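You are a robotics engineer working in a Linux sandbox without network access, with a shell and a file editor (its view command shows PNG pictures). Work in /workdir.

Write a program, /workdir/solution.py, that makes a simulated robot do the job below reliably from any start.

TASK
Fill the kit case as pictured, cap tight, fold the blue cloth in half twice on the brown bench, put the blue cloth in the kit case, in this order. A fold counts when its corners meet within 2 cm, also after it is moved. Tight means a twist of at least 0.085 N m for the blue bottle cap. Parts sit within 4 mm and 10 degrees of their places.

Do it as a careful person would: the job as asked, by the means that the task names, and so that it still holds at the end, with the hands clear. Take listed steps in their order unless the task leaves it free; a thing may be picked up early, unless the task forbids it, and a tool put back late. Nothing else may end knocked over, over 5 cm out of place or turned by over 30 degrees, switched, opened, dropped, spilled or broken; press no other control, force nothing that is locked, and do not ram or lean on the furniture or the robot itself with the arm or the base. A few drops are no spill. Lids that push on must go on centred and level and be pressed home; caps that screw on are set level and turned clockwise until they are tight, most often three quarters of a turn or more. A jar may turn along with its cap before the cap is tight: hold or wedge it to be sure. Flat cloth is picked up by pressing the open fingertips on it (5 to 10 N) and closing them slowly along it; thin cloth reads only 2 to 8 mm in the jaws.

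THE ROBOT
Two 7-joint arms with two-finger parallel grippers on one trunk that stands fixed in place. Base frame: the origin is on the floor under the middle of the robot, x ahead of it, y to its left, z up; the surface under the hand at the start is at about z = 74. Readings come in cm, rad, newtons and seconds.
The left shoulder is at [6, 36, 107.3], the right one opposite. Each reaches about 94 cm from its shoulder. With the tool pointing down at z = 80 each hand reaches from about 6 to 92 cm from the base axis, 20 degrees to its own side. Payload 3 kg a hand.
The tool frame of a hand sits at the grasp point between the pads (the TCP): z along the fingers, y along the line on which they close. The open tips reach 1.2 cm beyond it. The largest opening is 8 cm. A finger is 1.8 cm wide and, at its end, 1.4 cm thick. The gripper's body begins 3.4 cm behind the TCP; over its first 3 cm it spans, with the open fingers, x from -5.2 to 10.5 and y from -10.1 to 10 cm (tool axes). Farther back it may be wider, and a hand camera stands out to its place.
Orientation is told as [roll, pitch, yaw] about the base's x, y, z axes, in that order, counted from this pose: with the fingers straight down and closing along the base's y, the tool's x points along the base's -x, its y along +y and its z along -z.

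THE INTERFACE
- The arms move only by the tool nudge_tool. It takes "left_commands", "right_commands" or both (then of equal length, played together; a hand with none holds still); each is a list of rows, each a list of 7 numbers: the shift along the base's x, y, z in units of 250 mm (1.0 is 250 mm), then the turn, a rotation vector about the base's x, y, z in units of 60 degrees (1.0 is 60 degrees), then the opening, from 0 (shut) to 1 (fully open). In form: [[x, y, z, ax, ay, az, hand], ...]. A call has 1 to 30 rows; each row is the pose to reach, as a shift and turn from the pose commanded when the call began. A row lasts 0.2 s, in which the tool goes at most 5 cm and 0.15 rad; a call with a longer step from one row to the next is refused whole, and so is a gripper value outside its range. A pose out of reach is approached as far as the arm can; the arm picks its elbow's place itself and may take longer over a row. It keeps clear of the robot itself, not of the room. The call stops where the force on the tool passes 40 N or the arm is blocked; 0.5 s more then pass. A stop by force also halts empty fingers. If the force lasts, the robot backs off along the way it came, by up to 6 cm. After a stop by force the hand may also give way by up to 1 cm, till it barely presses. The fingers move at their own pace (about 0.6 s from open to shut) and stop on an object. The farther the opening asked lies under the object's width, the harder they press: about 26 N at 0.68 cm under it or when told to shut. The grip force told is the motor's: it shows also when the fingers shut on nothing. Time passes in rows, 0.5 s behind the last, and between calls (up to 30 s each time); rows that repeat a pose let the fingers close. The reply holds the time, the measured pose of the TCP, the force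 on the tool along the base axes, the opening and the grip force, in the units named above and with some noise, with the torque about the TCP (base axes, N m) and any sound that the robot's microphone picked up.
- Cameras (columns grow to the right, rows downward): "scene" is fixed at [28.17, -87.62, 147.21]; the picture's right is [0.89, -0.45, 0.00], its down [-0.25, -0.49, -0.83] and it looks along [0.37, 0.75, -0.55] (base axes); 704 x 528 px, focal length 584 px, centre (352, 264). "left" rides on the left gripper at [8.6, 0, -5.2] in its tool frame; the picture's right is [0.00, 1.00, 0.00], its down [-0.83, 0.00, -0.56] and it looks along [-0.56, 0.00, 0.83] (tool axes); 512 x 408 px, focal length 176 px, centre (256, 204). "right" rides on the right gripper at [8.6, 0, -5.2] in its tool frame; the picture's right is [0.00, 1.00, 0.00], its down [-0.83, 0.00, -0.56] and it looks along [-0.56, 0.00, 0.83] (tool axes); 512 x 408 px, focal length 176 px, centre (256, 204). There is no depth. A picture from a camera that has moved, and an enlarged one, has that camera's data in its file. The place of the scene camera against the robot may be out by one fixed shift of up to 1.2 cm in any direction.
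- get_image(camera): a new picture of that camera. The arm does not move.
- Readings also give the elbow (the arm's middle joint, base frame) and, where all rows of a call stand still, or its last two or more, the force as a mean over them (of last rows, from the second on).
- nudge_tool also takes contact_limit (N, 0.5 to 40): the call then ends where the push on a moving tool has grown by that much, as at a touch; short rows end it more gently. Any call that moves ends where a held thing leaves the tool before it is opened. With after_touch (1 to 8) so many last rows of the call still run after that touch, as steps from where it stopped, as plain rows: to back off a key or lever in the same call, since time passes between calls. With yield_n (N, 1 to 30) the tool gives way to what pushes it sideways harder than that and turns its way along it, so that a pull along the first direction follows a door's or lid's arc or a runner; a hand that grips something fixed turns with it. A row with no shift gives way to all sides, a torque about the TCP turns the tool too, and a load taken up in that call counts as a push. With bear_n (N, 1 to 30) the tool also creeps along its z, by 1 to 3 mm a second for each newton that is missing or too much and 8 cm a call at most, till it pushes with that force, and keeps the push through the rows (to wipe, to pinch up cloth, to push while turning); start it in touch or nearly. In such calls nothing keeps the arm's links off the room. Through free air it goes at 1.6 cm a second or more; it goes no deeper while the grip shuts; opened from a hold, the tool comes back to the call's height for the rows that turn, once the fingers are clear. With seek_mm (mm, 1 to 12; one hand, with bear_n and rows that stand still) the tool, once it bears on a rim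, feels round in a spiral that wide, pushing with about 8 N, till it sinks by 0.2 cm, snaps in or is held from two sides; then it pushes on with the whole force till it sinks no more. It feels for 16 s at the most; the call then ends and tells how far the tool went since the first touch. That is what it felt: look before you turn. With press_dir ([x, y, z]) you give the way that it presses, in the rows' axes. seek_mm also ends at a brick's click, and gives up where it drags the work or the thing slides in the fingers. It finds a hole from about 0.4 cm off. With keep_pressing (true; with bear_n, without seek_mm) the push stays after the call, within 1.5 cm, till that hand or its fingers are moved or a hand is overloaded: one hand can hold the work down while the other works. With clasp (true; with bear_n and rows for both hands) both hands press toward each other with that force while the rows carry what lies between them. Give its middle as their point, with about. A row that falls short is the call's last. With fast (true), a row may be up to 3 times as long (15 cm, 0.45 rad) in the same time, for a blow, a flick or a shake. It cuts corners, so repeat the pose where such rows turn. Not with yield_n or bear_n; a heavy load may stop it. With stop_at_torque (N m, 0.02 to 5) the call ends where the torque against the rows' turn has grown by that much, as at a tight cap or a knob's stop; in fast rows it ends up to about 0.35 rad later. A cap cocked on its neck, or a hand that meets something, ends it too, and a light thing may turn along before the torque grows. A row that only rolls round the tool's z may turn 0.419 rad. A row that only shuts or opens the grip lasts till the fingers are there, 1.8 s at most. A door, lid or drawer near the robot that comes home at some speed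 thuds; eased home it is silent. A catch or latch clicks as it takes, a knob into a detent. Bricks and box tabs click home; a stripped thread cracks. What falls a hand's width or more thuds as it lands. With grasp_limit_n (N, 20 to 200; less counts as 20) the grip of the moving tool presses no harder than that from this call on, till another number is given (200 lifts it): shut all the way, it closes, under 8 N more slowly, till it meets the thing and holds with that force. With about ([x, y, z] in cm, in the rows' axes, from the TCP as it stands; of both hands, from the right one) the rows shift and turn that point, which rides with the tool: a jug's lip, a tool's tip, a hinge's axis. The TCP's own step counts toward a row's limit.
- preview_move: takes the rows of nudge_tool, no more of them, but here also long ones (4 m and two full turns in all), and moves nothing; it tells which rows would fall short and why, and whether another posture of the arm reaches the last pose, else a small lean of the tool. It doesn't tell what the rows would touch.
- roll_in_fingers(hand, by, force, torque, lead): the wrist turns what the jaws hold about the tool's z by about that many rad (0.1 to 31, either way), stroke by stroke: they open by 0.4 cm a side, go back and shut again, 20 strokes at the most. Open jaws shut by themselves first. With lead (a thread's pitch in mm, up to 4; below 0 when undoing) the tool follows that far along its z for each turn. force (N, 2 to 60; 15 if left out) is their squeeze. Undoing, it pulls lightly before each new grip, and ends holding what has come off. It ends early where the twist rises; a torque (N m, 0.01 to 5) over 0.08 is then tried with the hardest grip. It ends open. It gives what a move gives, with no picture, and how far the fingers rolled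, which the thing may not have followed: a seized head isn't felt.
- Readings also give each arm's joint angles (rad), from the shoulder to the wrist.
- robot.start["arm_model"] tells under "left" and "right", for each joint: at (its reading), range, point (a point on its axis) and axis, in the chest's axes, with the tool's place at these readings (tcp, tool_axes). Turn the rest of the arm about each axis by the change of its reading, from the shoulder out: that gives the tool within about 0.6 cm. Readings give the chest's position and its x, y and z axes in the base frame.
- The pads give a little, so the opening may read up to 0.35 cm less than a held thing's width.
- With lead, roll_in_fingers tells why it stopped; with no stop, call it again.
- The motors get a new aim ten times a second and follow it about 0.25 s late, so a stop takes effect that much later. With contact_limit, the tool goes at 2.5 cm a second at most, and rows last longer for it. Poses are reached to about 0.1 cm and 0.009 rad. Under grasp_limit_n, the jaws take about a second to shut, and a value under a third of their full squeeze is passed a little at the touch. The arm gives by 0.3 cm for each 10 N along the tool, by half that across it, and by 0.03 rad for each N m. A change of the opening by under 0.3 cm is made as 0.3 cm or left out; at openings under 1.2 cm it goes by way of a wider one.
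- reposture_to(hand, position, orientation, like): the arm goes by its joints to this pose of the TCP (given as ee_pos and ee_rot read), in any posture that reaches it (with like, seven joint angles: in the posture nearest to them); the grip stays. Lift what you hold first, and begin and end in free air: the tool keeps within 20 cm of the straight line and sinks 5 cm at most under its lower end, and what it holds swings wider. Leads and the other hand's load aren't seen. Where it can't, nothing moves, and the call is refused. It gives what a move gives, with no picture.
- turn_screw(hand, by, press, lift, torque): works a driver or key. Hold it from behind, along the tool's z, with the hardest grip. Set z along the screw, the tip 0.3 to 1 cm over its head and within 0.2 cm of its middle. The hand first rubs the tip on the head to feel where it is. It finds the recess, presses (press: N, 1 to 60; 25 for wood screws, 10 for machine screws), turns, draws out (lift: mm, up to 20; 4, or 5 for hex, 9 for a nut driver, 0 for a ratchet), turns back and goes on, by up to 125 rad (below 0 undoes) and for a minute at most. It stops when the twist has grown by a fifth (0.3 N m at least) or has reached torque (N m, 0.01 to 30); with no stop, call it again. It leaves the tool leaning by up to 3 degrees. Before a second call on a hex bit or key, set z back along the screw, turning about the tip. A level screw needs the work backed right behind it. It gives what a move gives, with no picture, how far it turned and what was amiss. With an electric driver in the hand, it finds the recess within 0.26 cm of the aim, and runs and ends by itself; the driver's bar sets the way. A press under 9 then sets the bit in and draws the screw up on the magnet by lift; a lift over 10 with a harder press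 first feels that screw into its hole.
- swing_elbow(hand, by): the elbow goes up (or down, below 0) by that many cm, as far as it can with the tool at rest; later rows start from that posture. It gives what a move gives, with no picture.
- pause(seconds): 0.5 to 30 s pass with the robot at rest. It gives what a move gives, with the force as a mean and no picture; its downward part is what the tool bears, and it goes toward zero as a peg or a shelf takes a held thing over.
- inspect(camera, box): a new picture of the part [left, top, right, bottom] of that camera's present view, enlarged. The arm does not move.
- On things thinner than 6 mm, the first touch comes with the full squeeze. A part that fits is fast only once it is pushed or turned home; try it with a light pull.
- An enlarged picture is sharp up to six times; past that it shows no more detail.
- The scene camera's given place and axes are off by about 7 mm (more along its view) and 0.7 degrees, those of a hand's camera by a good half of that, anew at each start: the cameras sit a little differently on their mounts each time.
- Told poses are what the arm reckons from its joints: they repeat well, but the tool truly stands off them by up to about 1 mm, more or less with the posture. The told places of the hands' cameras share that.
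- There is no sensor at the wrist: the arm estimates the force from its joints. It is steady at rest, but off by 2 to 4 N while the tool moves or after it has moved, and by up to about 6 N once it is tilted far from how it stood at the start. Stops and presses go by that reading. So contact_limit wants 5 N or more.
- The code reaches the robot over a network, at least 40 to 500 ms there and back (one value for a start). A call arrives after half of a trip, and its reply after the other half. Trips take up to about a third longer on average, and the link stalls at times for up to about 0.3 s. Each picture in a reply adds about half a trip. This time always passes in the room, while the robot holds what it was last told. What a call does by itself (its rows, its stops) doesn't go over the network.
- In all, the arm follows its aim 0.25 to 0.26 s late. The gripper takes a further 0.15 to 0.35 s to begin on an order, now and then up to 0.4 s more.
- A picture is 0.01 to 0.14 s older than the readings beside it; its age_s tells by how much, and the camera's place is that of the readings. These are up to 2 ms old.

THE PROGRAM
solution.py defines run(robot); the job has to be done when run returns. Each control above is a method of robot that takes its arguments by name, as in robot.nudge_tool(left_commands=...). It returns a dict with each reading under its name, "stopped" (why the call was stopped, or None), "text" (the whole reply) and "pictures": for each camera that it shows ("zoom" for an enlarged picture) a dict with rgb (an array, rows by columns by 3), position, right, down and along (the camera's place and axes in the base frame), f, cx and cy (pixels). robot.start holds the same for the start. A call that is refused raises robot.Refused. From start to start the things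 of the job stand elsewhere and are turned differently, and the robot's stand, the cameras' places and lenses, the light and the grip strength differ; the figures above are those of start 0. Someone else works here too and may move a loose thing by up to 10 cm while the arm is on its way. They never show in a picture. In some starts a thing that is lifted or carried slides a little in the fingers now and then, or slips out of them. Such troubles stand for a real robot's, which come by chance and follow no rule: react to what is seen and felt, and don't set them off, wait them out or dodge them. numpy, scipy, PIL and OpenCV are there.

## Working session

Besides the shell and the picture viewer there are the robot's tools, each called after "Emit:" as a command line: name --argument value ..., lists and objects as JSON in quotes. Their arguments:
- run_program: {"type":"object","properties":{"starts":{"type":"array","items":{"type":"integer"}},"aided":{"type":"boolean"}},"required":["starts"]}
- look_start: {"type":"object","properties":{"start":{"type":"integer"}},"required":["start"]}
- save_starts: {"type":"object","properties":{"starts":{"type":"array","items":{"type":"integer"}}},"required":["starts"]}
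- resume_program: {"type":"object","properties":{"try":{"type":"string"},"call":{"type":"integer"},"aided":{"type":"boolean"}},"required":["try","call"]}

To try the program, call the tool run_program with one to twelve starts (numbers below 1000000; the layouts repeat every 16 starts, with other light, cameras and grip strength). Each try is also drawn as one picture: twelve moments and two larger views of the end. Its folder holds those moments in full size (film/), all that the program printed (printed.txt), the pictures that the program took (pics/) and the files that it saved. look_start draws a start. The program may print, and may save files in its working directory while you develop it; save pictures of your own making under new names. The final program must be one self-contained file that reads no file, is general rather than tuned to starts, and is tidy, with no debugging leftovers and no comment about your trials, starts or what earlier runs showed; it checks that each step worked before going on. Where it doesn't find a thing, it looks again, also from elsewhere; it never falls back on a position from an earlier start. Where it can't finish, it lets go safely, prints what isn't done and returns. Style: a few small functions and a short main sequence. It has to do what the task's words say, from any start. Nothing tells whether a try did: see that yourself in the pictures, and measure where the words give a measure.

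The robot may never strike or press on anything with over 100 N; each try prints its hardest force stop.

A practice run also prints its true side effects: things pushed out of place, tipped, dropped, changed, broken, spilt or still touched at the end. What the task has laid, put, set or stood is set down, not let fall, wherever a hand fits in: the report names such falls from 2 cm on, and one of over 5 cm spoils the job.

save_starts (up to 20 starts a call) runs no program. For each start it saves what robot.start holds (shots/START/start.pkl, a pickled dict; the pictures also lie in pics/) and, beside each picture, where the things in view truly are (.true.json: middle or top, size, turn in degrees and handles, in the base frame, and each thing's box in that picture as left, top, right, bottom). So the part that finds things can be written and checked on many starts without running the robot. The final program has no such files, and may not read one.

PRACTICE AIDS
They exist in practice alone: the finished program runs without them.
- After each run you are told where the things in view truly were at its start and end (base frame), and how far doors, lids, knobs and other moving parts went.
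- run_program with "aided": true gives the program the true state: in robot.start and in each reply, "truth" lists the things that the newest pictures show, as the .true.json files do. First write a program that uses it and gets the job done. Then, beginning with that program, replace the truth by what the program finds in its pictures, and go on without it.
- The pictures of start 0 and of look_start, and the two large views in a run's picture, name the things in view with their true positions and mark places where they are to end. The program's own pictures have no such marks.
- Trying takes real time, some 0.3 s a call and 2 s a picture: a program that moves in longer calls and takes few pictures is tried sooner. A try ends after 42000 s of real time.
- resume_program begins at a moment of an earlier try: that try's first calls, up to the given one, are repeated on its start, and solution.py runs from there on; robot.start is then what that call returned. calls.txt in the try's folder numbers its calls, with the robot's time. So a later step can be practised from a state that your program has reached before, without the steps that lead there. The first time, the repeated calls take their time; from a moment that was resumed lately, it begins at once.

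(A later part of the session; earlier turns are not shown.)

```bash
cd /workdir; wc -l src/*.py; cat dev/b.sh; cat src/a_head.py src/e_cloth.py src/z_main.py
```

```text
  107 src/a_head.py
  222 src/b_see.py
  143 src/c_rig.py
  450 src/d_kit.py
  284 src/e_cloth.py
   29 src/z_main.py
 1235 total
cd /workdir/src; cat a_head.py b_see.py c_rig.py d_kit.py e_cloth.py z_main.py ../dev/dbg.py ../dev/dbc.py $(for f in "$@"; do echo ../dev/$f.py; done) > ../solution.py; python3 -m py_compile ../solution.py
"""Fill the care kit case, fold the blue cloth twice and lay it in the case.

Lengths are in cm and angles in degrees, in the base frame, unless a name says otherwise.
"""
from collections import namedtuple
from contextlib import suppress
from itertools import product

import cv2
import numpy as np
from scipy.optimize import least_squares
from scipy.spatial.distance import cdist
from scipy.spatial.transform import Rotation

X, Y, Z = np.eye(3)
SIDE = {"left": 1, "right": -1}
BENCH, FLOOR, RIM = 74.0, 74.4, 77.0  # heights of the bench top and of the case's floor and rim
TIP = 1.2                             # fingertips beyond the tool point
HOVER = 89.0                          # tool height for close looks and for travel


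class Failed(Exception):
    """A step could not be done."""


class Slipped(Failed):
    """A step went wrong in a way that a new attempt can mend."""


# ---------------------------------------------------------------- geometry

def unit(v):
    return v / np.linalg.norm(v)


def at(p, z):
    return np.array([p[0], p[1], z], float)


def gap(p, q):
    return np.hypot(p[0] - q[0], p[1] - q[1])


def way(angle):
    return np.array([np.cos(np.radians(angle)), np.sin(np.radians(angle)), 0.0])


def bearing(v):
    return np.degrees(np.arctan2(v[1], v[0]))


def spin(axis, angle):
    return Rotation.from_rotvec(np.radians(angle) * axis)


def facing(yaw):
    """Fingers straight down, the camera looking along way(yaw), the jaws closing across it."""
    return spin(Z, yaw) * spin(Y, 180)


def pitch(direction, angle):
    """The turn that tips what is upright toward this direction."""
    return spin(np.cross(Z, direction), angle)


def shoulder(hand):
    return np.array([6.0, 36.0 * SIDE[hand], 0.0])


def azimuth(hand, p):
    return bearing(p - shoulder(hand))


def within_reach(hand, p):
    """The nearest point that is neither too near the shoulder nor too far from it."""
    away = at(p, 0) - shoulder(hand)
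    return at(shoulder(hand) + unit(away) * np.clip(np.linalg.norm(away), 32, 82), p[2])


def lathe(*rings):
    """Points on a round body, given as (height, radius) pairs."""
    return np.array([z * Z + r * way(a) for z, r in rings for a in range(0, 360, 10)])


def block(dx, dy, low, high):
    return np.array([(x, y, z) for x in (-dx, dx) for y in (-dy, dy) for z in (low, high)])


# grip: height of the tool point over the foot; shape: the piece of the thing that has the colour.
Thing = namedtuple("Thing", "width height grip colour shape")
THINGS = {
    "bottle": Thing(3.4, 7.2, 4.4, "white", lathe((4.65, 1.78), (5.05, 1.75), (7.25, 0.92))),
    "cap": Thing(2.45, 1.6, 1.45, "navy", lathe((0.0, 1.21), (1.55, 1.26))),
    "pot": Thing(3.9, 4.3, 4.05, "red", lathe((0.1, 1.99), (3.7, 2.0), (4.3, 1.8))),
    "lid": Thing(4.0, 1.0, 1.4, "white", lathe((0.15, 2.06), (1.02, 2.07))),
    "brush": Thing(1.25, 9.4, 6.5, "black", lathe((7.05, 0.59), (8.7, 0.74), (9.25, 0.58))),
    "foam": Thing(6.0, 2.8, None, "slate", block(2.95, 10.28, 0.4, 2.8)),
}
# Colours along the axis, as (colour, heights), that tell which way a fallen part points.
TAILS = {"bottle": (("white", (0.4, 0.8)), ("blue", (1.8, 2.5, 3.2, 3.9))),
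         "brush": (("orange", (0.6, 1.5, 2.5, 3.5, 4.5, 5.2)),)}
# Half circles that show from the side: (height, radius, 0 for the near half or 180 for the far one, colour within).
EDGES = {"bottle": ((0.1, 1.7, 0, "white"), (1.77, 1.72, 0, "blue"), (4.55, 1.72, 0, "white")),
         "cap": ((0.03, 1.22, 0, "navy"), (1.62, 1.22, 180, "navy")),
         "pot": ((0.05, 1.95, 0, "red"), (3.55, 1.95, 0, "red"), (4.37, 1.7, 0, "red"), (4.33, 1.75, 180, "red")),
         "lid": ((0.0, 2.0, 0, "white"), (1.03, 2.0, 180, "white")),
         "brush": ((0.0, 0.5, 0, "orange"), (6.0, 0.57, 0, "black"), (7.2, 0.6, 0, "black"), (9.4, 0.55, 180, "black"))}


# ---------------------------------------------------------------- the cloth

CLOTH, BUNDLE, COMPARTMENT = 30.3, (15.8, 15.8), 20.7  # sides of the spread cloth, the folded one and its place in the case
# span: the jaws' opening; sweep: how far the outer finger travels; depth: how deep they press;
# height: where the edge lies; thickest: the most that a clean pinch reads.
Pinch = namedtuple("Pinch", "span sweep depth height thickest")
SINGLE, DOUBLE, FOURFOLD = Pinch(4.5, 0, 0.2, 0.1, 0.3), Pinch(5, 5, 0.12, 0.3, 0.7), Pinch(8, 8, 0.35, 0.8, 0.85)


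def area(rim):
    return cv2.contourArea(np.float32(rim[:, :2]))


def cloth_rim(bench, view, height):
    """Points along the cloth's outline in this view, taken to lie at this height over the bench."""
    mask = cv2.morphologyEx(np.uint8(view.masks["blue"] & (view.warm < -0.25)), cv2.MORPH_OPEN, np.ones((3, 3)))
    contours = cv2.findContours(mask, cv2.RETR_EXTERNAL, cv2.CHAIN_APPROX_NONE)[0]
    rims = [view.point(contour[:, 0] + 0.5, BENCH + height) for contour in contours]
    rims = [rim for rim in rims if area(rim) > 20 and rim[:, 0].mean() > bench.foam.place[0] - 30]
    if not rims:
        raise Slipped("the cloth is not in sight")
    return max(rims, key=area)


def corner(rim, angle):
    """Where the outermost edges meet at the corner that points along way(angle)."""
    depth = rim @ way(angle)
    near = rim[depth > depth.max() - 3]
    return at(sum(way(a) * (near @ way(a)).max() for a in (angle - 45, angle + 45)), BENCH)


def edge(rim, near, inward):
    """Where a finger that comes along this line first meets the cloth."""
    met = rim[abs((rim - near) @ np.cross(Z, inward)) < 1.3]
    if not len(met):
        raise Slipped("the cloth is not where it was")
    return near + inward * ((met - near) @ inward).min()


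Patch = namedtuple("Patch", "middle yaw size rim view")


def survey_cloth(bench, near, size, height):
    """Look straight down on the cloth, which should be of about this size; gives the rectangle around it."""
    rig, z = bench.rig, 82 + 0.8 * max(size)
    rig.choose("right")
    for shift in (0 * X, 0 * X, 0 * X, 12 * Y, 10 * X, -12 * Y, 0 * X):
        rig.travel("right", within_reach("right", at(near + shift + (14 - (z - BENCH) / 2) * X, z)), 0, 8)
        with suppress(Slipped):
            view = rig.look("right")
            rim = cloth_rim(bench, view, height)
            middle, _, angle = cv2.minAreaRect(np.float32(rim[:, :2]))
            yaw, moved, near = (angle + 45) % 90 - 45, gap(middle, near + shift), at(middle, BENCH)
            sides = np.array([np.ptp(rim @ way(yaw + a)) for a in (0, 90)])
            if moved < 2.5 and abs(sides - size).max() < 3.5:
                return Patch(near, yaw, sides, rim, view)
    raise Failed("the cloth does not lie as it should")


def tips(point, height, rotation, opening=0):
    """The waypoint that has the fingertips at this height over the point."""
    return at(point, BENCH + height) - TIP * rotation.apply(Z), rotation, opening


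def touch(rig, hand, point, rotation, opening, aside=0):
    """Set the fingertips down lightly on the cloth at this point, coming in from aside; gives the tool's height."""
    rig.move({hand: [(point + aside + height * Z, rotation, opening) for height in (7.5, 6.5)]})
    rig.move({hand: [(point + shift, None, None) for shift in (aside + 2.9 * Z, 2.3 * Z, 2 * Z)]}, contact_limit=10)
    rig.go(hand, point + 0.7 * Z, step=0.1, contact_limit=5)
    if rig.pose(hand)[0][2] > point[2] + 2.2 or gap(rig.pose(hand)[0], point) > 0.7:
        raise Slipped("the fingers cannot get at the cloth")
    return rig.pose(hand)[0][2]


def pat(rig, hand, point):
    """Press a kink in the cloth flat."""
    rig.move({hand: [tips(point, height, facing(0), 1.5) for height in (7, 5, 4, 3, 2, 1.5)]})
    rig.go(hand, *tips(point, 0.35, facing(0), 1.5), step=0.2, hold=2, contact_limit=8)


def pinch(rig, hand, outside, inward, rotation, style):
    """Gather the edge between a finger that stands outside it and one that presses on the cloth; gives where they meet."""
    meeting, opening = outside + style.sweep * inward, style.span
    z = touch(rig, hand, outside + style.span / 2 * inward, rotation, style.span)
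    for ease in np.arange(0, 0.2, 0.025):
        closing = [(at(meeting + w * (0.5 - style.sweep / style.span) * inward, z - style.depth + ease), rotation, w)
                   for w in np.linspace(opening, 0, 2 + int(2 * opening))]
        if not rig.move({hand: closing}, hold=3, contact_limit=min(14 + 40 * style.depth, 25)):
            break
        opening = rig.width(hand)
    rig.go(hand, at(meeting, z + 0.3), rotation, 0, hold=2)
    return meeting


def unjam(rig, hand):
    """Let a kink that holds the jaws apart spring up, and shut them a little higher."""
    rig.go(hand, opening=rig.width(hand) + 0.5)
    rig.go(hand, rig.aim[hand][0] + 0.35 * Z)
    rig.go(hand, opening=0)


def unroll(rig, hand, pin, outward, rotation):
    """Let go of a pinched edge and brush it out flat."""
    rig.go(hand, *tips(pin + 2.25 * outward, 1.5, rotation, 4), rows=4, hold=2)
    rig.move({hand: [tips(pin + beyond * outward, height, rotation, 4) for beyond, height in ((4.25, 1.2), (4.25, 4), (0, 11))]}, step=1.2)


def catch(bench, hand, near, aim, inward, rotation, style):
    """Look closely at the cloth and pinch it where aim(rim) says; gives the pinched point."""
    rig = bench.rig
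    for _ in range(4):
        rig.travel(hand, within_reach(hand, at(near + 2 * inward, 86)), bearing(rotation.apply(-X)), style.span)
        outside = aim(cloth_rim(bench, rig.look(hand, near, 9), style.height))
        if gap(outside, near) > 3.5:
            raise Slipped("the cloth is not where it was")
        pin = pinch(rig, hand, outside, inward, rotation, style)
        if style != SINGLE and rig.width(hand) > style.thickest:
            unjam(rig, hand)
        if 0.1 < rig.width(hand) <= style.thickest:
            return pin
        rig.go(hand, *tips(pin - 0.5 * inward, 1.3, pitch(inward, -12) * rotation), rows=4)
        unroll(rig, hand, pin - 0.5 * inward, -inward, rotation)
    raise Slipped("the fingers do not catch the cloth")


def keep_cloth(rig, *hands):
    if min(map(rig.width, hands)) < 0.08:
        raise Slipped("the cloth is not in the fingers")


def find_flat_cloth(bench):
    """Find the spread cloth, and slide it away from the robot while a near corner is out of reach or at the bench's edge."""
    rig, near, front = bench.rig, bench.foam.place + (-8, 30, 0), bench.foam.place[0] - 28.5
    for _ in range(5):
        cloth = survey_cloth(bench, near, (CLOTH, CLOTH), 0.1)
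        ends = {hand: corner(cloth.rim, cloth.yaw + 135 * k) for hand, k in SIDE.items()}
        if all(gap(end, shoulder(hand)) > 29 and end[0] > front for hand, end in ends.items()):
            return cloth
        near, point = cloth.middle + 5 * X, cloth.middle + 11 * way(cloth.yaw)
        rig.travel("right", at(point, HOVER), cloth.yaw)
        rig.go("right", at(point + 5 * X, touch(rig, "right", point, facing(cloth.yaw), 8) - 0.1), step=0.5, contact_limit=20)
    raise Failed("the cloth is out of reach")


def lead(rig, half, points, opening=0, **options):
    """Lead both hands, this far to either side, through (middle, height, yaw, lean) points."""
    rig.move({hand: [tips(middle + k * half * way(yaw + 90), height, pitch(way(yaw), lean) * facing(yaw - 90 * k), opening)
                     for middle, height, yaw, lean in points] for hand, k in SIDE.items()}, **options)
    if not opening:
        keep_cloth(rig, *SIDE)


def lay_edge(rig, half, place, yaw):
    """Draw the held edge toward the robot, down to this place, and let it unroll."""
    def stages(*points):
        return [(place + ahead * way(yaw), height, yaw, lean) for ahead, height, lean in points]

    lead(rig, half, stages((6, 5, 15), (3, 2.8, 23), (0, 2.2, 23)), step=1.5, hold=2)
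    lead(rig, half, stages((0, 2.2, 23)), 5, hold=4)
    lead(rig, half, stages((0, 1.7, 10), (-2.75, 1, 0), (-2.75, 5, 0), (-1, 14, 0)), 5, step=1.5)


def lay_lower_half(bench, half, start, yaw):
    """Let the held cloth hang free and lay its lower half down; gives that half's corners, or spreads the cloth out again."""
    rig, drop = bench.rig, CLOTH - 3
    foot = at((max(bench.foam.place[0] - 22, 30), bench.foam.place[1] + 30.5), BENCH)
    aims = [foot + k * CLOTH / 2 * Y for k in SIDE.values()]

    def stages(*points):
        return [(foot + ahead * X, height, 0, lean) for ahead, height, lean in points]

    lead(rig, half, [(start, 15, yaw, 0), (start, drop + 3, yaw, 0), *stages((-3, drop + 3, 0))], step=2.5, hold=6)
    lead(rig, half, stages((0, drop, 0), (9, drop - 4, 0), (22, drop - 17, 0), (14, 8, 10)), step=2)
    with suppress(Slipped):
        ends = [corner(cloth_rim(bench, rig.look(hand, aim, 9), 0.1), 135 * SIDE[hand]) for hand, aim in zip(SIDE, aims)]
        if gap(*ends) > CLOTH - 0.6 and max(map(gap, ends, aims)) < 3:
            return ends
    lead(rig, half, stages((10, 15, 0), (10, drop + 3, 0), (24, drop + 3, 0)), step=2.5, hold=6)
    lead(rig, half, stages((24, drop + 1, 0), (16, drop - 4, 0), (4, 8, 10)), step=2)
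    lay_edge(rig, half, foot - 3 * X, 0)
    raise Slipped("the cloth does not lie flat")


def fold_toward_robot(bench):
    """Lift the cloth by its near corners, lay its lower half down and draw the upper half back over it."""
    rig, cloth = bench.rig, find_flat_cloth(bench)
    u, v, pins = way(cloth.yaw), way(cloth.yaw + 90), []
    for hand, k in reversed(SIDE.items()):
        def aim(rim):
            return corner(rim, cloth.yaw + 135 * k) - 0.5 * u - 2.5 * k * v
        pins.append(catch(bench, hand, aim(cloth.rim), aim, u, pitch(u, -0.4) * facing(cloth.yaw - 90 * k), SINGLE))
    half = gap(*pins) / 2
    lead(rig, half, [(sum(pins) / 2, 3, cloth.yaw, 0)], step=2.5)
    ends = lay_lower_half(bench, half, sum(pins) / 2 + 8 * u, cloth.yaw)
    yaw = bearing(ends[0] - ends[1]) - 94
    lay_edge(rig, half, sum(ends) / 2 + 3.8 * way(yaw) + 0.28 * way(yaw + 90), yaw)
    return sum(ends) / 2 + CLOTH / 4 * way(yaw)


def near_corners(bench, cloth):
    """The two corners toward the robot, left one first, each seen from straight above."""
    ends = []
    for angle in (cloth.yaw + 135, cloth.yaw - 135):
        rough = corner(cloth.rim, angle)
        bench.rig.travel("left", at(rough + LENS[0] * way(cloth.yaw), 86), cloth.yaw, 8)
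        ends.append(corner(cloth_rim(bench, bench.rig.look("left", rough - 3 * way(angle), 9), 0.3), angle))
    return ends


def turn_over(rig, pin, hinge, v):
    """Swing the pinched edge up over the hinge, draw it taut along v as it comes down, and let it unroll."""
    rotation, radius = facing(bearing(v) - 90), gap(pin, hinge) - 0.5
    end = hinge + (radius + 0.8) * v + 0.35 * np.cross(Z, v)

    def stage(point, height, lean):
        return tips(point, height, pitch(v, lean) * rotation)

    rig.move({"left": [stage(hinge - radius * way(angle)[0] * v, 0.45 + radius * way(angle)[1], lean)
                       for angle, lean in ((15, -10), (30, -25), (50, -35), (70, -35), (90, -30))]}, step=1.5)
    keep_cloth(rig, "left")
    rig.move({"left": [stage(end - short * v, height, lean) for short, height, lean in
                       ((9, 9.5, -15), (6.5, 8, 0), (4, 5.5, 10), (2, 3.5, 15), (0.5, 2.5, 15), (0, 1.3, 12))]}, step=1.5)
    unroll(rig, "left", end, v, rotation)


def fold_leftward(bench, middle):
    """Take both layers at the right end and turn them over onto the left end."""
    rig, cloth = bench.rig, survey_cloth(bench, middle, (CLOTH / 2, CLOTH), 0.3)
    rig.choose("left")
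    ends = near_corners(bench, cloth)
    v = unit(ends[0] - ends[1])
    u = np.cross(v, Z)
    hinge, near = sum(ends) / 2 + 8 * u, ends[1] + 8 * u
    pin = catch(bench, "left", near, lambda rim: edge(rim, near, v) - 0.6 * v, v, pitch(v, -1.5) * facing(bearing(u)), DOUBLE)
    turn_over(rig, pin, hinge, v)
    bundle = survey_cloth(bench, hinge + CLOTH / 4 * v, BUNDLE, 0.5)
    pat(rig, "right", corner(bundle.rim, bundle.yaw + 135) - 2.8 * way(bundle.yaw + 135))
    return bundle.middle


def shortfall(bundle):
    """How far the top layer's loose edge lies short of the layers under it, as told by its shadow."""
    tip, backs = at(corner(bundle.rim, bundle.yaw + 135), bundle.rim[0, 2]), np.arange(3, -0.5, -0.04)
    lines = tip + np.outer(np.arange(1.6, 3.2, 0.04), way(bundle.yaw))[:, None] - np.outer(backs, way(bundle.yaw + 90))
    shade = cv2.blur(np.log(bundle.view.sample(bundle.view.light, lines)), (3, 9))
    return np.median(((abs(shade[:, 5:] - shade[:, :-5]) > 0.06) * backs[5:]).max(1))


def even_out(bench, home):
    """Spread the fingers on the stowed bundle till its top layer covers the others; gives the bundle."""
    rig, bundle = bench.rig, survey_cloth(bench, home, BUNDLE, 0.9)
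    for nearer in (4, 3.2, 4.6):
        if shortfall(bundle) < 0.7:
            break
        u, v = way(bundle.yaw - 5), way(bundle.yaw + 85)
        point = edge(bundle.rim, at(bundle.middle - nearer * u, FLOOR), v) + 4.2 * v
        z = touch(rig, "right", point, pitch(v, 0.8) * facing(bearing(u)), 4, aside=-1.5 * v)
        rig.go("right", at(point + 1.25 * v, z + 0.06), opening=6.5, rows=8, hold=3)
        bundle = survey_cloth(bench, home, BUNDLE, 0.9)
    return bundle


def stow(bench, middle):
    """Take the bundle at its last crease, trail its loose edges over the rim and lay it on the case's floor."""
    bench.measure_case()
    rig, yaw, bundle = bench.rig, bench.foam.yaw, survey_cloth(bench, middle, BUNDLE, 0.5)
    u, v, taken = way(bundle.yaw), way(bundle.yaw + 90), facing(bundle.yaw)
    near = corner(bundle.rim, bundle.yaw + 135) + 5.6 * u - CLOTH / 2 * v
    pin = catch(bench, "right", near, lambda rim: edge(rim, near, v) - 1.85 * v, v, pitch(v, -0.5) * taken, FOURFOLD)
    home, trail = bench.foam.place - 13.35 * way(yaw), way(yaw + 90)
    end = home + spin(Z, yaw - bundle.yaw).apply(pin - bundle.middle) - 2.2 * trail

    def over(behind, height, lean, opening=0):
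        return tips(end + behind * trail, height, pitch(trail, lean) * facing(yaw), opening)

    rig.move({"right": [tips(pin, 3, taken), tips(pin + 2.5 * v, 11.5, taken), over(16.5, 11.5, 0)]}, step=1.5)
    keep_cloth(rig, "right")
    rig.move({"right": [over(12.5, 6, 0), over(5, 5, 0), over(1, 3, 12), over(0, 2.4, 12)]}, step=1.2)
    rig.go("right", *over(-3, 2.4, 12, 7), rows=4, hold=2)
    rig.go("right", *over(-3, 12, 0, 7), step=1.5)
    if box_gap(even_out(bench, home).rim, home, yaw, *[COMPARTMENT / 2] * 3).max() > 1:
        raise Failed("the cloth hangs over the case's rim")


def attempt(step, bench, *arguments):
    """Do a step with the cloth; after a slip, look again and start it over."""
    for _ in range(4):
        try:
            return step(bench, *arguments)
        except Slipped as trouble:
            print(f"Trying again: {trouble}.")
            bench.rig.withdraw()
    raise Failed("the cloth keeps slipping away")


def run(robot):
    rig = Rig(robot)
    undone = ["filling the case", "the first fold", "the second fold", "putting the cloth in the case"]
    try:
        bench = look_around(rig)
        fill_case(bench)
        undone.pop(0)
        middle = attempt(fold_toward_robot, bench)
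        undone.pop(0)
        middle = attempt(fold_leftward, bench, middle)
        undone.pop(0)
        attempt(stow, bench, middle)
        print("The job is done.")
    except (Failed, robot.Refused) as reason:
        print(f"Stopped, as {reason}. Not done: {', '.join(undone)}.")
    rig.withdraw()
```

```bash
cd /workdir; cat src/c_rig.py
```

```text
# ---------------------------------------------------------------- the robot

LENS, LENS_AXES = (8.6, 0, -5.2), np.array([(0, 1, 0), (-0.83, 0, -0.56), (-0.56, 0, 0.83)])  # hand camera, in tool axes


class Rig:
    """Moves the hands to poses in the base frame and takes pictures with their cameras."""

    def __init__(self, robot):
        self.robot, self.state = robot, robot.start
        self.aim = {hand: (*self.pose(hand), 8.0) for hand in SIDE}
        self.sounds = ""
        self.mount = {hand: np.zeros(6) for hand in SIDE}
        self.grey = {hand: neutral(robot.start["pictures"][hand]["rgb"]) for hand in SIDE}

    def pose(self, hand):
        turn = Rotation.from_euler("xyz", self.state[hand + "_ee_rot"]) * facing(0)
        return np.array(self.state[hand + "_ee_pos"]), turn

    def yaw(self, hand):
        """The hand's yaw, within the turn that its wrist has."""
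        least = azimuth(hand, self.aim[hand][0]) - 135
        return least + (bearing(self.aim[hand][1].apply(Y)) - 90 - least) % 360

    def width(self, hand):
        return self.state[hand + "_width"]

    def sync(self, hand):
        """Take the measured pose as the commanded one; true while the hand presses on nothing."""
        self.aim[hand] = (*self.pose(hand), self.aim[hand][2])

    def move(self, paths, step=4.5, turn=0.14, rows=1, hold=0, **options):
        """Lead each hand through its (position, rotation, opening) points; None keeps a value. Tells of a stop."""
        tracks = {hand: [self.aim[hand]] for hand in paths}
        for points in zip(*paths.values()):
            legs = [(t[-1], [a if b is None else b for a, b in zip(t[-1], point)])
                    for t, point in zip(tracks.values(), points)]
            count = int(np.ceil(max(max(rows, np.linalg.norm(b[0] - a[0]) / step, (b[1] * a[1].inv()).magnitude() / turn)
                                    for a, b in legs)))
            for track, (a, b) in zip(tracks.values(), legs):
                swing = (b[1] * a[1].inv()).as_rotvec()
                track += [(a[0] + k * (b[0] - a[0]), Rotation.from_rotvec(k * swing) * a[1], a[2] + k * (b[2] - a[2]))
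                          for k in np.arange(1, count + 1) / count]
        tracks = {hand: track[1:] + track[-1:] * hold for hand, track in tracks.items()}
        for first in range(0, max(map(len, tracks.values())), 30):
            stopped = self.play({hand: track[first:first + 30] for hand, track in tracks.items()}, options)
            if stopped:
                return stopped
        return ""

    def play(self, tracks, options):
        commands = {}
        for hand, track in tracks.items():
            origin, turned, _ = self.aim[hand]
            commands[hand + "_commands"] = [
                np.r_[(p - origin) / 25, (r * turned.inv()).as_rotvec() * 3 / np.pi, np.clip(o / 8, 0, 1)].tolist()
                for p, r, o in track]
            self.aim[hand] = track[-1]
        self.state = self.robot.nudge_tool(**commands, **options)
        self.sounds += "".join(line for line in self.state["text"].splitlines() if line.startswith("heard"))
        short = "out of reach" in self.state["text"] and any(np.linalg.norm(self.pose(h)[0] - self.aim[h][0]) > 0.7 for h in tracks)
        if self.state["stopped"] or "out of reach" in self.state["text"]:
            for hand in tracks:
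                self.sync(hand)
        return self.state["stopped"] or ("out of reach" if short else "")

    def go(self, hand, position=None, rotation=None, opening=None, **options):
        return self.move({hand: [(position, rotation, opening)]}, **options)

    def travel(self, hand, position, yaw, opening=None):
        """Through free air: up first, then across, then down."""
        self.sync(hand)
        start = self.aim[hand][0]
        high = max(start[2], position[2])
        self.move({hand: [(at(start, max(start[2], min(high, HOVER))), None, None),
                          (within_reach(hand, at((start + position) / 2, high)), facing((self.yaw(hand) + yaw) / 2), None),
                          (at(position, max(position[2], min(high, HOVER + 4))), facing(yaw), opening),
                          (position, None, None)]}, step=3.5)

    def settle(self, hand, position, rotation):
        """Take out what the last move left of the way to this pose."""
        for _ in range(4):
            self.sync(hand)
            error = self.aim[hand][0] - position + 4 * (self.aim[hand][1].apply(Z) - rotation.apply(Z))
            if np.linalg.norm(error) < 0.035 or self.go(hand, position, rotation, step=1):
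                break

    def withdraw(self):
        """Open the fingers a little and lift both hands clear."""
        for hand in SIDE:
            self.sync(hand)
            position = self.aim[hand][0]
            if position[2] < HOVER:
                self.go(hand, opening=min(8, self.width(hand) + 1.5))
                self.go(hand, at(position, HOVER), step=2)

    def wandered(self, hand):
        return abs(self.state[hand + "_joint angles"][2]) > 0.5

    def choose(self, hand):
        """Leave the bench to this hand."""
        for each in SIDE:
            if each != hand or self.wandered(each):
                self.park(each)

    def park(self, hand):
        """Take the hand out of the other's way, and bring its elbow back up if it has wandered."""
        rest = at(shoulder(hand) + 38 * X + 23 * SIDE[hand] * Y, 100)
        if gap(rest, self.aim[hand][0]) > 1:
            self.travel(hand, rest, 0, 8)
        if self.wandered(hand):
            turn = np.radians(azimuth(hand, rest))
            with suppress(self.robot.Refused):
                self.state = self.robot.reposture_to(hand=hand, position=rest.tolist(), orientation=[0, 0, 0],
                                                     like=[turn, -0.2, 0, 2.5, 0, 0.85, turn])
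            self.sync(hand)

    def look(self, hand, target=None, half=7.0):
        """An enlarged picture: around the target, or else of all that lies short of the fingers."""
        box = [96, 0, 416, 255]
        if target is not None:
            position, rotation = self.pose(hand)
            ray = LENS_AXES @ (rotation.inv().apply(target - position) - LENS) - self.mount[hand][:3]
            u, v, w = self.robot.start["pictures"][hand]["f"] * at(ray, half) / max(ray[2], 5)
            w = np.clip(w, 43, 255)
            u, v = np.clip(256 + u, w, 512 - w), np.clip(204 + v, 0.797 * w, 408 - 0.797 * w)
            box = [int(u - w), int(v - 0.797 * w), int(u + w), int(v + 0.797 * w)]
        return View(self.robot.inspect(camera=hand, box=box)["pictures"]["zoom"], self.grey[hand], self.mount[hand])

    def calibrate(self, hand, name, place, stations):
        """Find how the hand's camera really sits by looking at one thing from stations (yaw, ahead, height)."""
        seen = []
        for yaw, ahead, z in stations:
            yaw = max(yaw, azimuth(hand, place) - 100)
            self.travel(hand, within_reach(hand, at(place + ahead * way(yaw), z)), yaw, 8)
            seen.append(spot(self.look(hand, None if name == "foam" else place + 2 * Z), name, place))
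        seen = [s for s in seen if s and not s.lying]
        mount, misfit = solve_mount(name, seen) if len(seen) > 2 else (None, np.inf)
        if misfit < 0.15:
            self.mount[hand] = mount
        return misfit < 0.15 and len(seen) > 3
```

```bash
cd /workdir; cat src/d_kit.py
```

```text
# ---------------------------------------------------------------- finding the parts

PARTS = ("bottle", "cap", "pot", "lid", "brush")
HOLES = {"bottle": (6.5, 1.83), "pot": (-0.5, 2.0), "brush": (-7.0, 0.59)}  # place along the foam strip, radius
# Of each packed part: its hole, and a ring (height over the case's floor, radius) on which a colour then shows.
PACKED = {"bottle": ("bottle", (7.2, 0.3), "white"), "cap": ("bottle", (7.4, 0.3), "blue"), "pot": ("pot", (4.3, 1.7), "red"),
          "lid": ("pot", (4.3, 1.7), "white"), "brush": ("brush", (3.0, 0.3), "wood")}
REACH = 76.0      # from the shoulder, with the fingers down
LOW = 1.68        # least height of a slanting tool over the bench
MOUTHS = {"bottle": (4.49, 1.72, 0, "white"), "pot": (4.37, 1.7, 0, None)}  # the clearest edge of each in its hole
FEELERS = sorted(((0.07 * i, 0.09 * j) for i in range(-6, 7) for j in (0, 1, -1) if not j or abs(i) < 3),
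                 key=lambda feeler: np.hypot(feeler[0], 2.5 * feeler[1]))


def clearance(name):
    """So high a part is carried that it drags on nothing, however far it slides in the fingers."""
    return max(THINGS[name].height - THINGS[name].grip + TIP + 0.4, 1.9)


def box_gap(points, centre, yaw, back, front, half):
    """Signed distances from a rectangle that stands at centre and is turned by yaw."""
    along, across = (points - centre) @ way(yaw), (points - centre) @ way(yaw + 90)
    out = np.array([np.maximum(-back - along, along - front), abs(across) - half])
    return np.linalg.norm(np.maximum(out, 0), axis=0) + np.minimum(out.max(0), 0)


class Bench:
    """What has been seen on the bench."""

    def __init__(self, rig):
        self.rig = rig
        self.foam = None                 # latest sighting of the case's foam strip
        self.loose = dict.fromkeys(PARTS)  # places of the parts that are not yet in the case
        self.stand = None                # place of the brush's block
        self.blocked = []                # (place, yaw) with which the hand met something
        self.tall = np.empty((0, 3))     # points covered by the leaflet and other big pale things
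        self.bare = np.empty((0, 3))     # points with bare bench all around

    def find_case(self):
        for x, y in ((46, -32), (62, -32), (32, -32), (46, -12), (46, -50), (54, -25)):
            self.rig.travel("right", at((x, y), 104), 0, 8)
            self.foam = spot(self.rig.look("right"), "foam")
            if self.foam:
                return
        raise Failed("the kit case is not in sight")

    def measure_case(self):
        """Look at the foam strip from straight above."""
        self.rig.choose("right")
        for _ in range(4):
            before = self.foam
            self.rig.travel("right", at(before.place + 8 * way(before.yaw), 92), before.yaw, 8)
            self.foam = spot(self.rig.look("right"), "foam", before.place)
            if not self.foam:
                self.find_case()
            elif gap(self.foam.place, before.place) < 1:
                return
        raise Failed("the holes in the case cannot be made out")

    def hole(self, name):
        """The middle of the part's hole, on the case's floor."""
        return at(self.foam.place + HOLES[name][0] * way(self.foam.yaw + 90), FLOOR)

    def packed(self):
        return {name: self.hole(name) for name in HOLES if name not in self.loose}

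    def level(self, name, place):
        """The height of what a loose part rests on at this place: the foam, the case's floor, its block or the bench."""
        for back, height in ((3, BENCH + THINGS["foam"].height), (23.7, FLOOR)):
            if box_gap(place, self.foam.place, self.foam.yaw, back, 3, 10.3) < 0:
                return height
        return BENCH + 0.5 * (name == "brush" and self.stand is not None and gap(place, self.stand) < 2)

    def shows_packed(self, name):
        (hole, ring, colour), view = PACKED[name], self.foam.view
        return np.mean(view.sample(view.masks[colour], self.hole(hole) + lathe(ring)) == 1) > 0.6

    def survey(self, hand, x, y):
        """Look down from a point given relative to the foam strip, and note what is there."""
        self.rig.travel(hand, within_reach(hand, at(self.foam.place + (x, y, 0), 104)), 0, 8)
        view, found = self.rig.look(hand), {}
        for name in self.loose:
            taken = [*found.values(), *self.packed().values()]
            fresh = [s for level in (BENCH, FLOOR, BENCH + THINGS["foam"].height)[:1 + 2 * (y < 20)] for s in sightings(view, name, level)
                     if self.level(None, s.place) == level and all(gap(s.place, p) > 2.5 for p in taken)]
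            if fresh:
                found[name] = min(fresh, key=lambda s: s.error).place
        self.loose.update(found)
        if hand == "left":
            grid = np.stack(np.meshgrid(np.arange(15, 100.0), np.arange(-10, 70.0), BENCH, indexing="ij"), -1)[:, :, 0]
            pale = cv2.medianBlur(np.uint8(view.sample(view.masks["pale"], grid) == 1), 5)
            brown = np.uint8(view.sample(view.brown, grid) == 1)
            self.tall = np.r_[self.tall, grid[cv2.morphologyEx(pale, cv2.MORPH_OPEN, np.ones((9, 9))) > 0]]
            self.bare = np.r_[self.bare, grid[cv2.erode(brown, np.ones((7, 7)), borderValue=0) > 0]]
        return found

    def search(self, name):
        for hand, x, y in (("left", -12, 58), ("left", 6, 58), ("left", -19, 42), ("left", -5, 36), ("left", -3, 72),
                           ("left", 14, 48), ("right", -14, 28), ("right", -12, 0), ("right", 2, 14), ("right", 2, -12)):
            self.rig.choose(hand)
            if name in self.survey(hand, x, y):
                return self.loose[name]
        raise Failed(f"the {name} is not in sight")

    def obstacles(self, name):
        """(points, radius, height) of everything but the named part."""
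        things = [(p, THINGS[k].width / 2, THINGS[k].height + 0.5) for k, p in {**self.loose, **self.packed()}.items()
                  if k != name and p is not None]
        case = posed(np.array([(x, y, 0.0) for x in np.linspace(-22, 1.5, 9) for y in np.linspace(-9, 9, 7)]),
                     self.foam.place, self.foam.yaw)
        return things + [(self.stand, 3.2, 2.5), (case, 2.3, RIM - BENCH), (self.tall, 0, 30)]

    def room(self, name, place, yaw):
        """The least gap between a hand that holds the part here and the things around."""
        thing, gaps = THINGS[name], [2.5]
        for points, radius, height in self.obstacles(name):
            boxes = [(1.2, 1.2, thing.width / 2 + 3.4)] * (height > thing.grip - 1.5)
            boxes += [(3.5, 3.5, 10.1), (10.5, 0, 3)] * (height > thing.grip + 3)
            gaps += [np.min(box_gap(points, place, yaw, *box), initial=9) - radius for box in boxes]
        return min(gaps)

    def best_yaw(self, hand, name, place):
        liked = azimuth(hand, place) + 20
        return max(liked + np.arange(-105, 121, 15), key=lambda yaw: self.room(name, place, yaw) - abs(yaw - liked) / 200
                   - 3 * sum(gap(p, place) < 2 and abs(y - yaw) < 20 for p, y in self.blocked))

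    def free_place(self, name, hands, margin, reach=REACH):
        """A bare spot that these hands reach, if possible with this margin to things and to the bench's edge."""
        spots = np.unique(self.bare, axis=0)
        if not len(spots):
            raise Failed(f"there is no room to set the {name} down")
        free = [cdist(spots, np.atleast_2d(points)).min(1, initial=99) - radius for points, radius, _ in self.obstacles(name)]
        merit = np.min(free, 0).clip(max=margin) + 0.2 * (spots[:, 0] - spots[:, 0].min()).clip(max=9)
        for hand in hands:
            away = np.linalg.norm((spots - shoulder(hand))[:, :2], axis=1)
            merit -= 5 * (away - reach + 1).clip(0) + (REACH + 29 - reach - away).clip(0) + away / 100
        return spots[merit.argmax()]

    def route(self, name, start, goal, yaws, free):
        """A way for the carried part's foot, as points and yaws: around other things rather than over them."""
        thing, routes, obstacles = THINGS[name], [], self.obstacles(name)[:-1]
        count, front = 3 + int(gap(start, goal) / 2 + abs(yaws[1] - yaws[0]) / 60), self.foam.place[0] - 24
        yaws, along = np.linspace(*yaws, count), np.linspace(0, 1, count)
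        for share, aside in product((0.2, 0.4), (0, 5, -5, 10, -10, 15, -15)):
            points = start + np.outer(along, goal - start)
            points += np.outer(np.interp(along, (0, share, 1), (0, aside, 0)), way(bearing(goal - start) + 90))
            heights = np.full(count, free)
            for (k, point), (others, radius, height) in product(enumerate(points), obstacles):
                for box, need in (((3.5, 3.5, thing.width / 2 + 3), height + (free if height <= 3 else 1.9)),
                                  ((5, 5, 12), height - thing.grip - 2.4), ((12, 0, 5), height - thing.grip - 2.4)):
                    if need > heights[k] and box_gap(others, point, yaws[k], *box).min() < radius:
                        heights[k] = need
            astray = abs(points[:, 0] - points[:, 0].clip(min(front, start[0], goal[0]), max(start[0], goal[0]))).max()
            points[:, 2] = [BENCH + (heights - 1.5 * abs(np.arange(count) - k)).max() for k in range(count)]
            routes.append((points[:, 2].sum() + 0.3 * abs(aside) + 50 * astray, points))
        return [points for _, points in sorted(routes, key=lambda route: route[0])], yaws

    def locate(self, hand, name):
        """Hover over the part and measure it; gives the sighting and the yaw to take it with, or None."""
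        place, yaw = self.loose[name], self.best_yaw(hand, name, self.loose[name])
        middle, swings = place + 0.6 * THINGS[name].height * Z, [0, -70, 70]
        for _ in range(6):
            least = azimuth(hand, place) - 90
            ahead = 3 * way(yaw) * (cdist([place], self.tall).min(initial=99) > 14)
            self.rig.travel(hand, within_reach(hand, at(middle + ahead, HOVER)), np.clip(yaw + swings[0], least, least + 240), 8)
            view = self.rig.look(hand, middle, 12 if swings[0] else 8)
            seen = spot(view, name, place, self.level(name, place))
            if not seen:
                swings.pop(0)
                if swings:
                    continue
                break
            self.loose[name], place, before = seen.place, seen.place, middle
            middle = place + 0.6 * THINGS[name].height * (way(seen.yaw) if seen.lying else Z)
            yaw = least + (seen.yaw - least) % 180 if seen.lying else self.best_yaw(hand, name, place)
            if gap(middle, before) < 1.5:
                on_cloth = np.mean(view.sample(view.masks["blue"], place + lathe((0, 3))) == 1) > 0.4
                return seen._replace(place=place + 0.15 * on_cloth * Z), yaw
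        self.loose[name] = None
        return None


# ---------------------------------------------------------------- handling the parts

def keep(rig, hand, name):
    if not 0.4 * THINGS[name].width < rig.width(hand) < THINGS[name].width + 0.45 or "left the tool" in (rig.state["stopped"] or ""):
        raise Slipped(f"the {name} is not in the fingers")


def lower(rig, hand, z):
    """Go straight down to z or till something is touched; gives the height reached."""
    rig.go(hand, at(rig.aim[hand][0], z), step=0.25, contact_limit=6)
    return rig.pose(hand)[0][2]


def grasp(bench, hand, name, seen, yaw):
    """Shut the fingers on the part; gives its foot relative to the tool, in tool axes."""
    rig, thing = bench.rig, THINGS[name]
    goal = seen.place + (thing.grip * way(seen.yaw) + max(thing.width / 2, 1.35) * Z if seen.lying else thing.grip * Z)
    rig.travel(hand, within_reach(hand, at(goal, HOVER - 2)), yaw, thing.width + 2)
    if rig.move({hand: [(goal + above * Z, None, None) for above in (clearance(name) + 0.7, 0.2)]}, contact_limit=8):
        bench.blocked.append((seen.place, yaw))
        raise Slipped(f"the hand cannot get at the {name}")
    rig.settle(hand, goal, facing(yaw))
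    rig.go(hand, opening=0)
    keep(rig, hand, name)
    position, rotation = rig.pose(hand)
    return rotation.inv().apply(seen.place - position) * (1, 0, 1)


def carry(bench, hand, name, foot, place, yaw, free):
    """Carry the held part, with this much free under it, till its foot is over the place."""
    rig, goal = bench.rig, place - facing(yaw).apply(foot) + free * Z
    start = rig.aim[hand][0]
    routes, yaws = bench.route(name, start, goal, (rig.yaw(hand), yaw), free)
    reached = [gap(p, shoulder(hand)) for p in (start, goal)]
    points = min(routes, key=lambda route: not all(min(32, *reached) - 0.1 < gap(p, shoulder(hand)) < max(REACH, *reached) + 0.1 for p in route))
    points = points + foot[2] * Z
    lift = [(p, None, 0) for p in (start + 0.4 * Z, at(start, max(points[0, 2], start[2] + 0.4)))]
    stopped = rig.move({hand: lift + [(p, facing(y), 0) for p, y in zip(points[1:], yaws[1:])]}, step=2.6)
    keep(rig, hand, name)
    if "force" in stopped:
        raise Slipped(f"the way of the {name} is blocked")
    rig.settle(hand, goal, facing(yaw))
    keep(rig, hand, name)


def check_hold(rig, hand, name, foot):
    """Look at the held part; gives the picture, the way from the tool to the part's foot, and its tilt if it shows."""
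    position, rotation = rig.pose(hand)
    view = rig.look(hand, position - Z, 8)
    seen, tilt = see_held(view, name, position, position + rotation.apply(foot))
    return view, seen - position, tilt


def unload(rig, hand):
    """Draw back from a press till the hand barely touches."""
    rig.go(hand, rig.aim[hand][0] + 0.033 * max(rig.state[hand + "_contact_force"][2], 0) * Z)
    rig.sync(hand)


def let_go(rig, hand, name):
    """Open gently, back out along the fingers and rise."""
    width = THINGS[name].width
    rig.move({hand: [(None, None, width + more) for more in (-0.2, 0.3, 0.8, 1.5, 2)]})
    rig.sync(hand)
    clear = rig.aim[hand][0] - 5 * rig.aim[hand][1].apply(Z)
    rig.move({hand: [(clear, None, None), (at(clear, HOVER), None, None)]}, step=2)


def set_down(bench, hand, name, foot):
    """Stand the held part on a free spot that both hands reach, righting it if it has swung in the fingers."""
    rig, place = bench.rig, bench.free_place(name, SIDE, 8)
    yaw = bench.best_yaw(hand, name, place)
    carry(bench, hand, name, foot, place, yaw, clearance(name))
    _, down, tilt = check_hold(rig, hand, name, foot)
    righting = pitch(way(yaw), np.clip(tilt, -25, 25) if tilt and abs(tilt) > 3.5 and name in HOLES else 0)
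    goal = place - righting.apply(down)
    rig.go(hand, goal + 0.8 * Z, righting * facing(yaw), step=1)
    lower(rig, hand, goal[2] - 0.3)
    keep(rig, hand, name)
    let_go(rig, hand, name)
    bench.loose[name] = place


def quarter_turn(rig, hand, name, grip, yaw, toward, rest):
    """Take the part aslant and swing it so that its side toward the yaw (1) or away from it (-1) comes up."""
    first, sweep = 51 if toward > 0 else -32, np.interp(rest, (LOW, 2.4), (83, 90))
    level, slant, swung = (pitch(way(yaw), angle) * facing(yaw) for angle in (0, first, first - toward * sweep))
    rig.go(hand, opening=THINGS[name].width + 0.8, rows=3, hold=1)
    rig.move({hand: [(rig.aim[hand][0] + 0.2 * Z, level, None), (grip + 0.2 * Z, level, None), (None, slant, None)]}, step=1)
    rig.settle(hand, grip, slant)
    rig.go(hand, opening=0)
    rig.move({hand: [(grip + Z, slant, 0), (at(grip, BENCH + rest + 1.2), level, 0), (None, swung, 0)]}, step=1.5)
    keep(rig, hand, name)
    rig.go(hand, at(grip, BENCH + max(rest - 0.4 * (rest > 3), LOW)), step=0.12, contact_limit=6)


def stand_up(bench, hand, name, seen, yaw):
    """Lay a fallen part in a clear spot and swing it upright, by way of its side if it is upside down."""
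    rig, thing = bench.rig, THINGS[name]
    place, below = bench.free_place(name, [hand], 14, reach=64), grasp(bench, hand, name, seen, yaw) * Z
    toward = np.sign(way(yaw) @ way(seen.yaw)) if seen.lying else 1
    yaw, axis = azimuth(hand, place) - 90, max(thing.width / 2, LOW)
    carry(bench, hand, name, below, place, yaw, 2.5)
    lower(rig, hand, BENCH + below[2])
    if not seen.lying:
        high = max(thing.height / 2, LOW)
        quarter_turn(rig, hand, name, place + high * Z, yaw, 1, max(thing.width / 2 + 0.2, LOW))
        place = place + (high - thing.height + thing.grip) * way(yaw)
    quarter_turn(rig, hand, name, place + axis * Z, yaw, toward, max(thing.grip, LOW))
    let_go(rig, hand, name)
    bench.loose[name] = place


def fetch(bench, name):
    """Get the part upright into the right hand; gives its foot in tool axes."""
    fallen = False
    for _ in range(8):
        place = bench.search(name) if bench.loose[name] is None else bench.loose[name]
        reach = REACH + 4 * (gap(place, shoulder("left")) < 31)
        use_left = gap(place, shoulder("right")) > reach or fallen and 31 < gap(place, shoulder("left")) < REACH - 6
        hand = "left" if use_left else "right"
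        bench.rig.choose(hand)
        seen, yaw = bench.locate(hand, name) or (None, None)
        if seen is None:
            continue
        askew = seen.lying or upside_down(name, seen)
        if askew and (use_left or fallen):
            stand_up(bench, hand, name, seen, yaw)
        elif use_left:
            set_down(bench, hand, name, grasp(bench, hand, name, seen, yaw))
        elif not askew and gap(seen.place, shoulder(hand)) < reach + 1:
            return grasp(bench, hand, name, seen, yaw)
        fallen = askew and not (use_left or fallen)
    raise Failed(f"the {name} could not be picked up")


def seat(bench, name, foot, base, edge, height, depth):
    """Set the held part into or onto the thing with this edge, feeling around at this height till it sinks by depth."""
    rig, yaw = bench.rig, bench.foam.yaw + 90
    carry(bench, "right", name, foot, base + height * Z, yaw, clearance(name))
    for feelers in (FEELERS[:7], FEELERS):
        view, down, tilt = check_hold(rig, "right", name, foot)
        base, clearly = see_seat(view, [edge], base)
        if tilt is None or abs(tilt) > (5 if name in HOLES else 12) or clearly < 0.25:
            break
        middle = base + height * Z - down
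        for along, across in feelers:
            point = middle + along * way(yaw) + across * way(yaw + 90) + 0.5 * Z
            if rig.go("right", point, facing(yaw), contact_limit=8):
                break
            rig.settle("right", point, facing(yaw))
            reached = lower(rig, "right", middle[2] - depth - 0.5)
            keep(rig, "right", name)
            if reached < middle[2] - 0.6 * depth:
                return True
            rig.go("right", point)
        rig.go("right", rig.aim["right"][0] + 1.5 * Z)
    return False


def insert(bench, name, foot):
    """Stand the bottle, the pot or the brush in its hole."""
    depth = BENCH + THINGS["foam"].height - FLOOR
    return seat(bench, name, foot, bench.hole(name), (depth, HOLES[name][1], 0, None), depth, depth)


def put_on(bench, name, foot, depth):
    """Set the cap on the bottle or the lid on the pot."""
    jar = PACKED[name][0]
    return seat(bench, name, foot, bench.hole(jar), MOUTHS[jar], THINGS[jar].height, depth)


def tight(rig):
    """Does the pressed cap resist a short turn with well over the twist asked for?"""
    return "torque" in rig.go("right", None, spin(Z, -6) * rig.aim["right"][1], rows=3, bear_n=22, stop_at_torque=0.13)


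def screw_on(bench, name, foot):
    """Turn the cap home in strokes, pressing down so that the bottle does not turn along."""
    rig = bench.rig
    if not put_on(bench, name, foot, 0.9):
        return False
    start = at(rig.pose("right")[0], FLOOR + THINGS["bottle"].height + 0.4)
    for stroke in range(7):
        if stroke:
            rig.move({"right": [(None, facing(yaw), 4) for yaw in (35, 140)]}, turn=0.145)
            rig.settle("right", start - min(0.15 * stroke, 0.4) * Z, facing(140))
            rig.go("right", opening=0)
        rig.move({"right": [(None, None, 0)] * 4 + [(None, facing(yaw), 0) for yaw in (35, -70)]}, turn=0.145, bear_n=20)
        keep(rig, "right", name)
        done = stroke >= 2 and tight(rig) and tight(rig)
        unload(rig, "right")
        if done:
            return True
        rig.go("right", opening=4)
    raise Failed("the cap is not tight")


def press_on(bench, name, foot):
    """Press the lid onto the pot till it clicks."""
    rig = bench.rig
    rig.sounds = ""
    if not put_on(bench, name, foot, 0.55):
        return False
    for force in (28, 30):
        if "snap" not in rig.sounds and "click" not in rig.sounds:
            rig.go("right", rows=12, bear_n=force)
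            unload(rig, "right")
    return "snap" in rig.sounds or "click" in rig.sounds


def retake(bench, name):
    """Take up a part that has come to its place by a slip, so as to set it properly."""
    jar = PACKED[name][0]
    place = bench.hole(jar) + (name != jar) * (THINGS[jar].height - THINGS[name].height / 2) * Z
    return grasp(bench, "right", name, Sighting(0, place, 0, False, None, None), bench.foam.yaw + 90)


def pack(bench, name, put_home):
    """Fetch a part and put it home; after a slip, find it again and start over."""
    take = fetch
    for _ in range(14):
        try:
            foot = take(bench, name)
            home = put_home(bench, name, foot)
            if home:
                let_go(bench.rig, "right", name)
                bench.loose[name] = None
            else:
                set_down(bench, "right", name, foot)
        except Slipped as trouble:
            print(f"Trying again: {trouble}.")
            bench.rig.withdraw()
            home, bench.loose[name] = False, None
        bench.measure_case()
        take = retake if bench.shows_packed(name) else fetch
        if home and take is retake:
            del bench.loose[name]
            return
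    raise Failed(f"the {name} is not in its place")


def look_around(rig):
    """Find the case and the parts, and true up both hand cameras on them."""
    bench = Bench(rig)
    rig.park("left")
    for _ in range(3):
        bench.find_case()
        if rig.calibrate("right", "foam", bench.foam.place, ((-90, 4, 100), (-90, 1, 90), (0, 8, 91), (90, 1, 90), (90, 4, 100))):
            break
    bench.measure_case()
    rig.park("right")
    for _ in range(3):
        bench.survey("left", 6, 58)
        if rig.calibrate("left", "pot", bench.search("pot"), ((-45, -3, 97), (-90, 1, 91), (0, -6, 91), (90, 1, 91), (0, 6, 91))):
            break
    bench.stand = bench.search("brush")
    for name in PARTS:
        if bench.loose[name] is None:
            bench.search(name)
    return bench


def fill_case(bench):
    for name, finish in zip(PARTS, (insert, screw_on, insert, press_on, insert)):
        pack(bench, name, finish)
```

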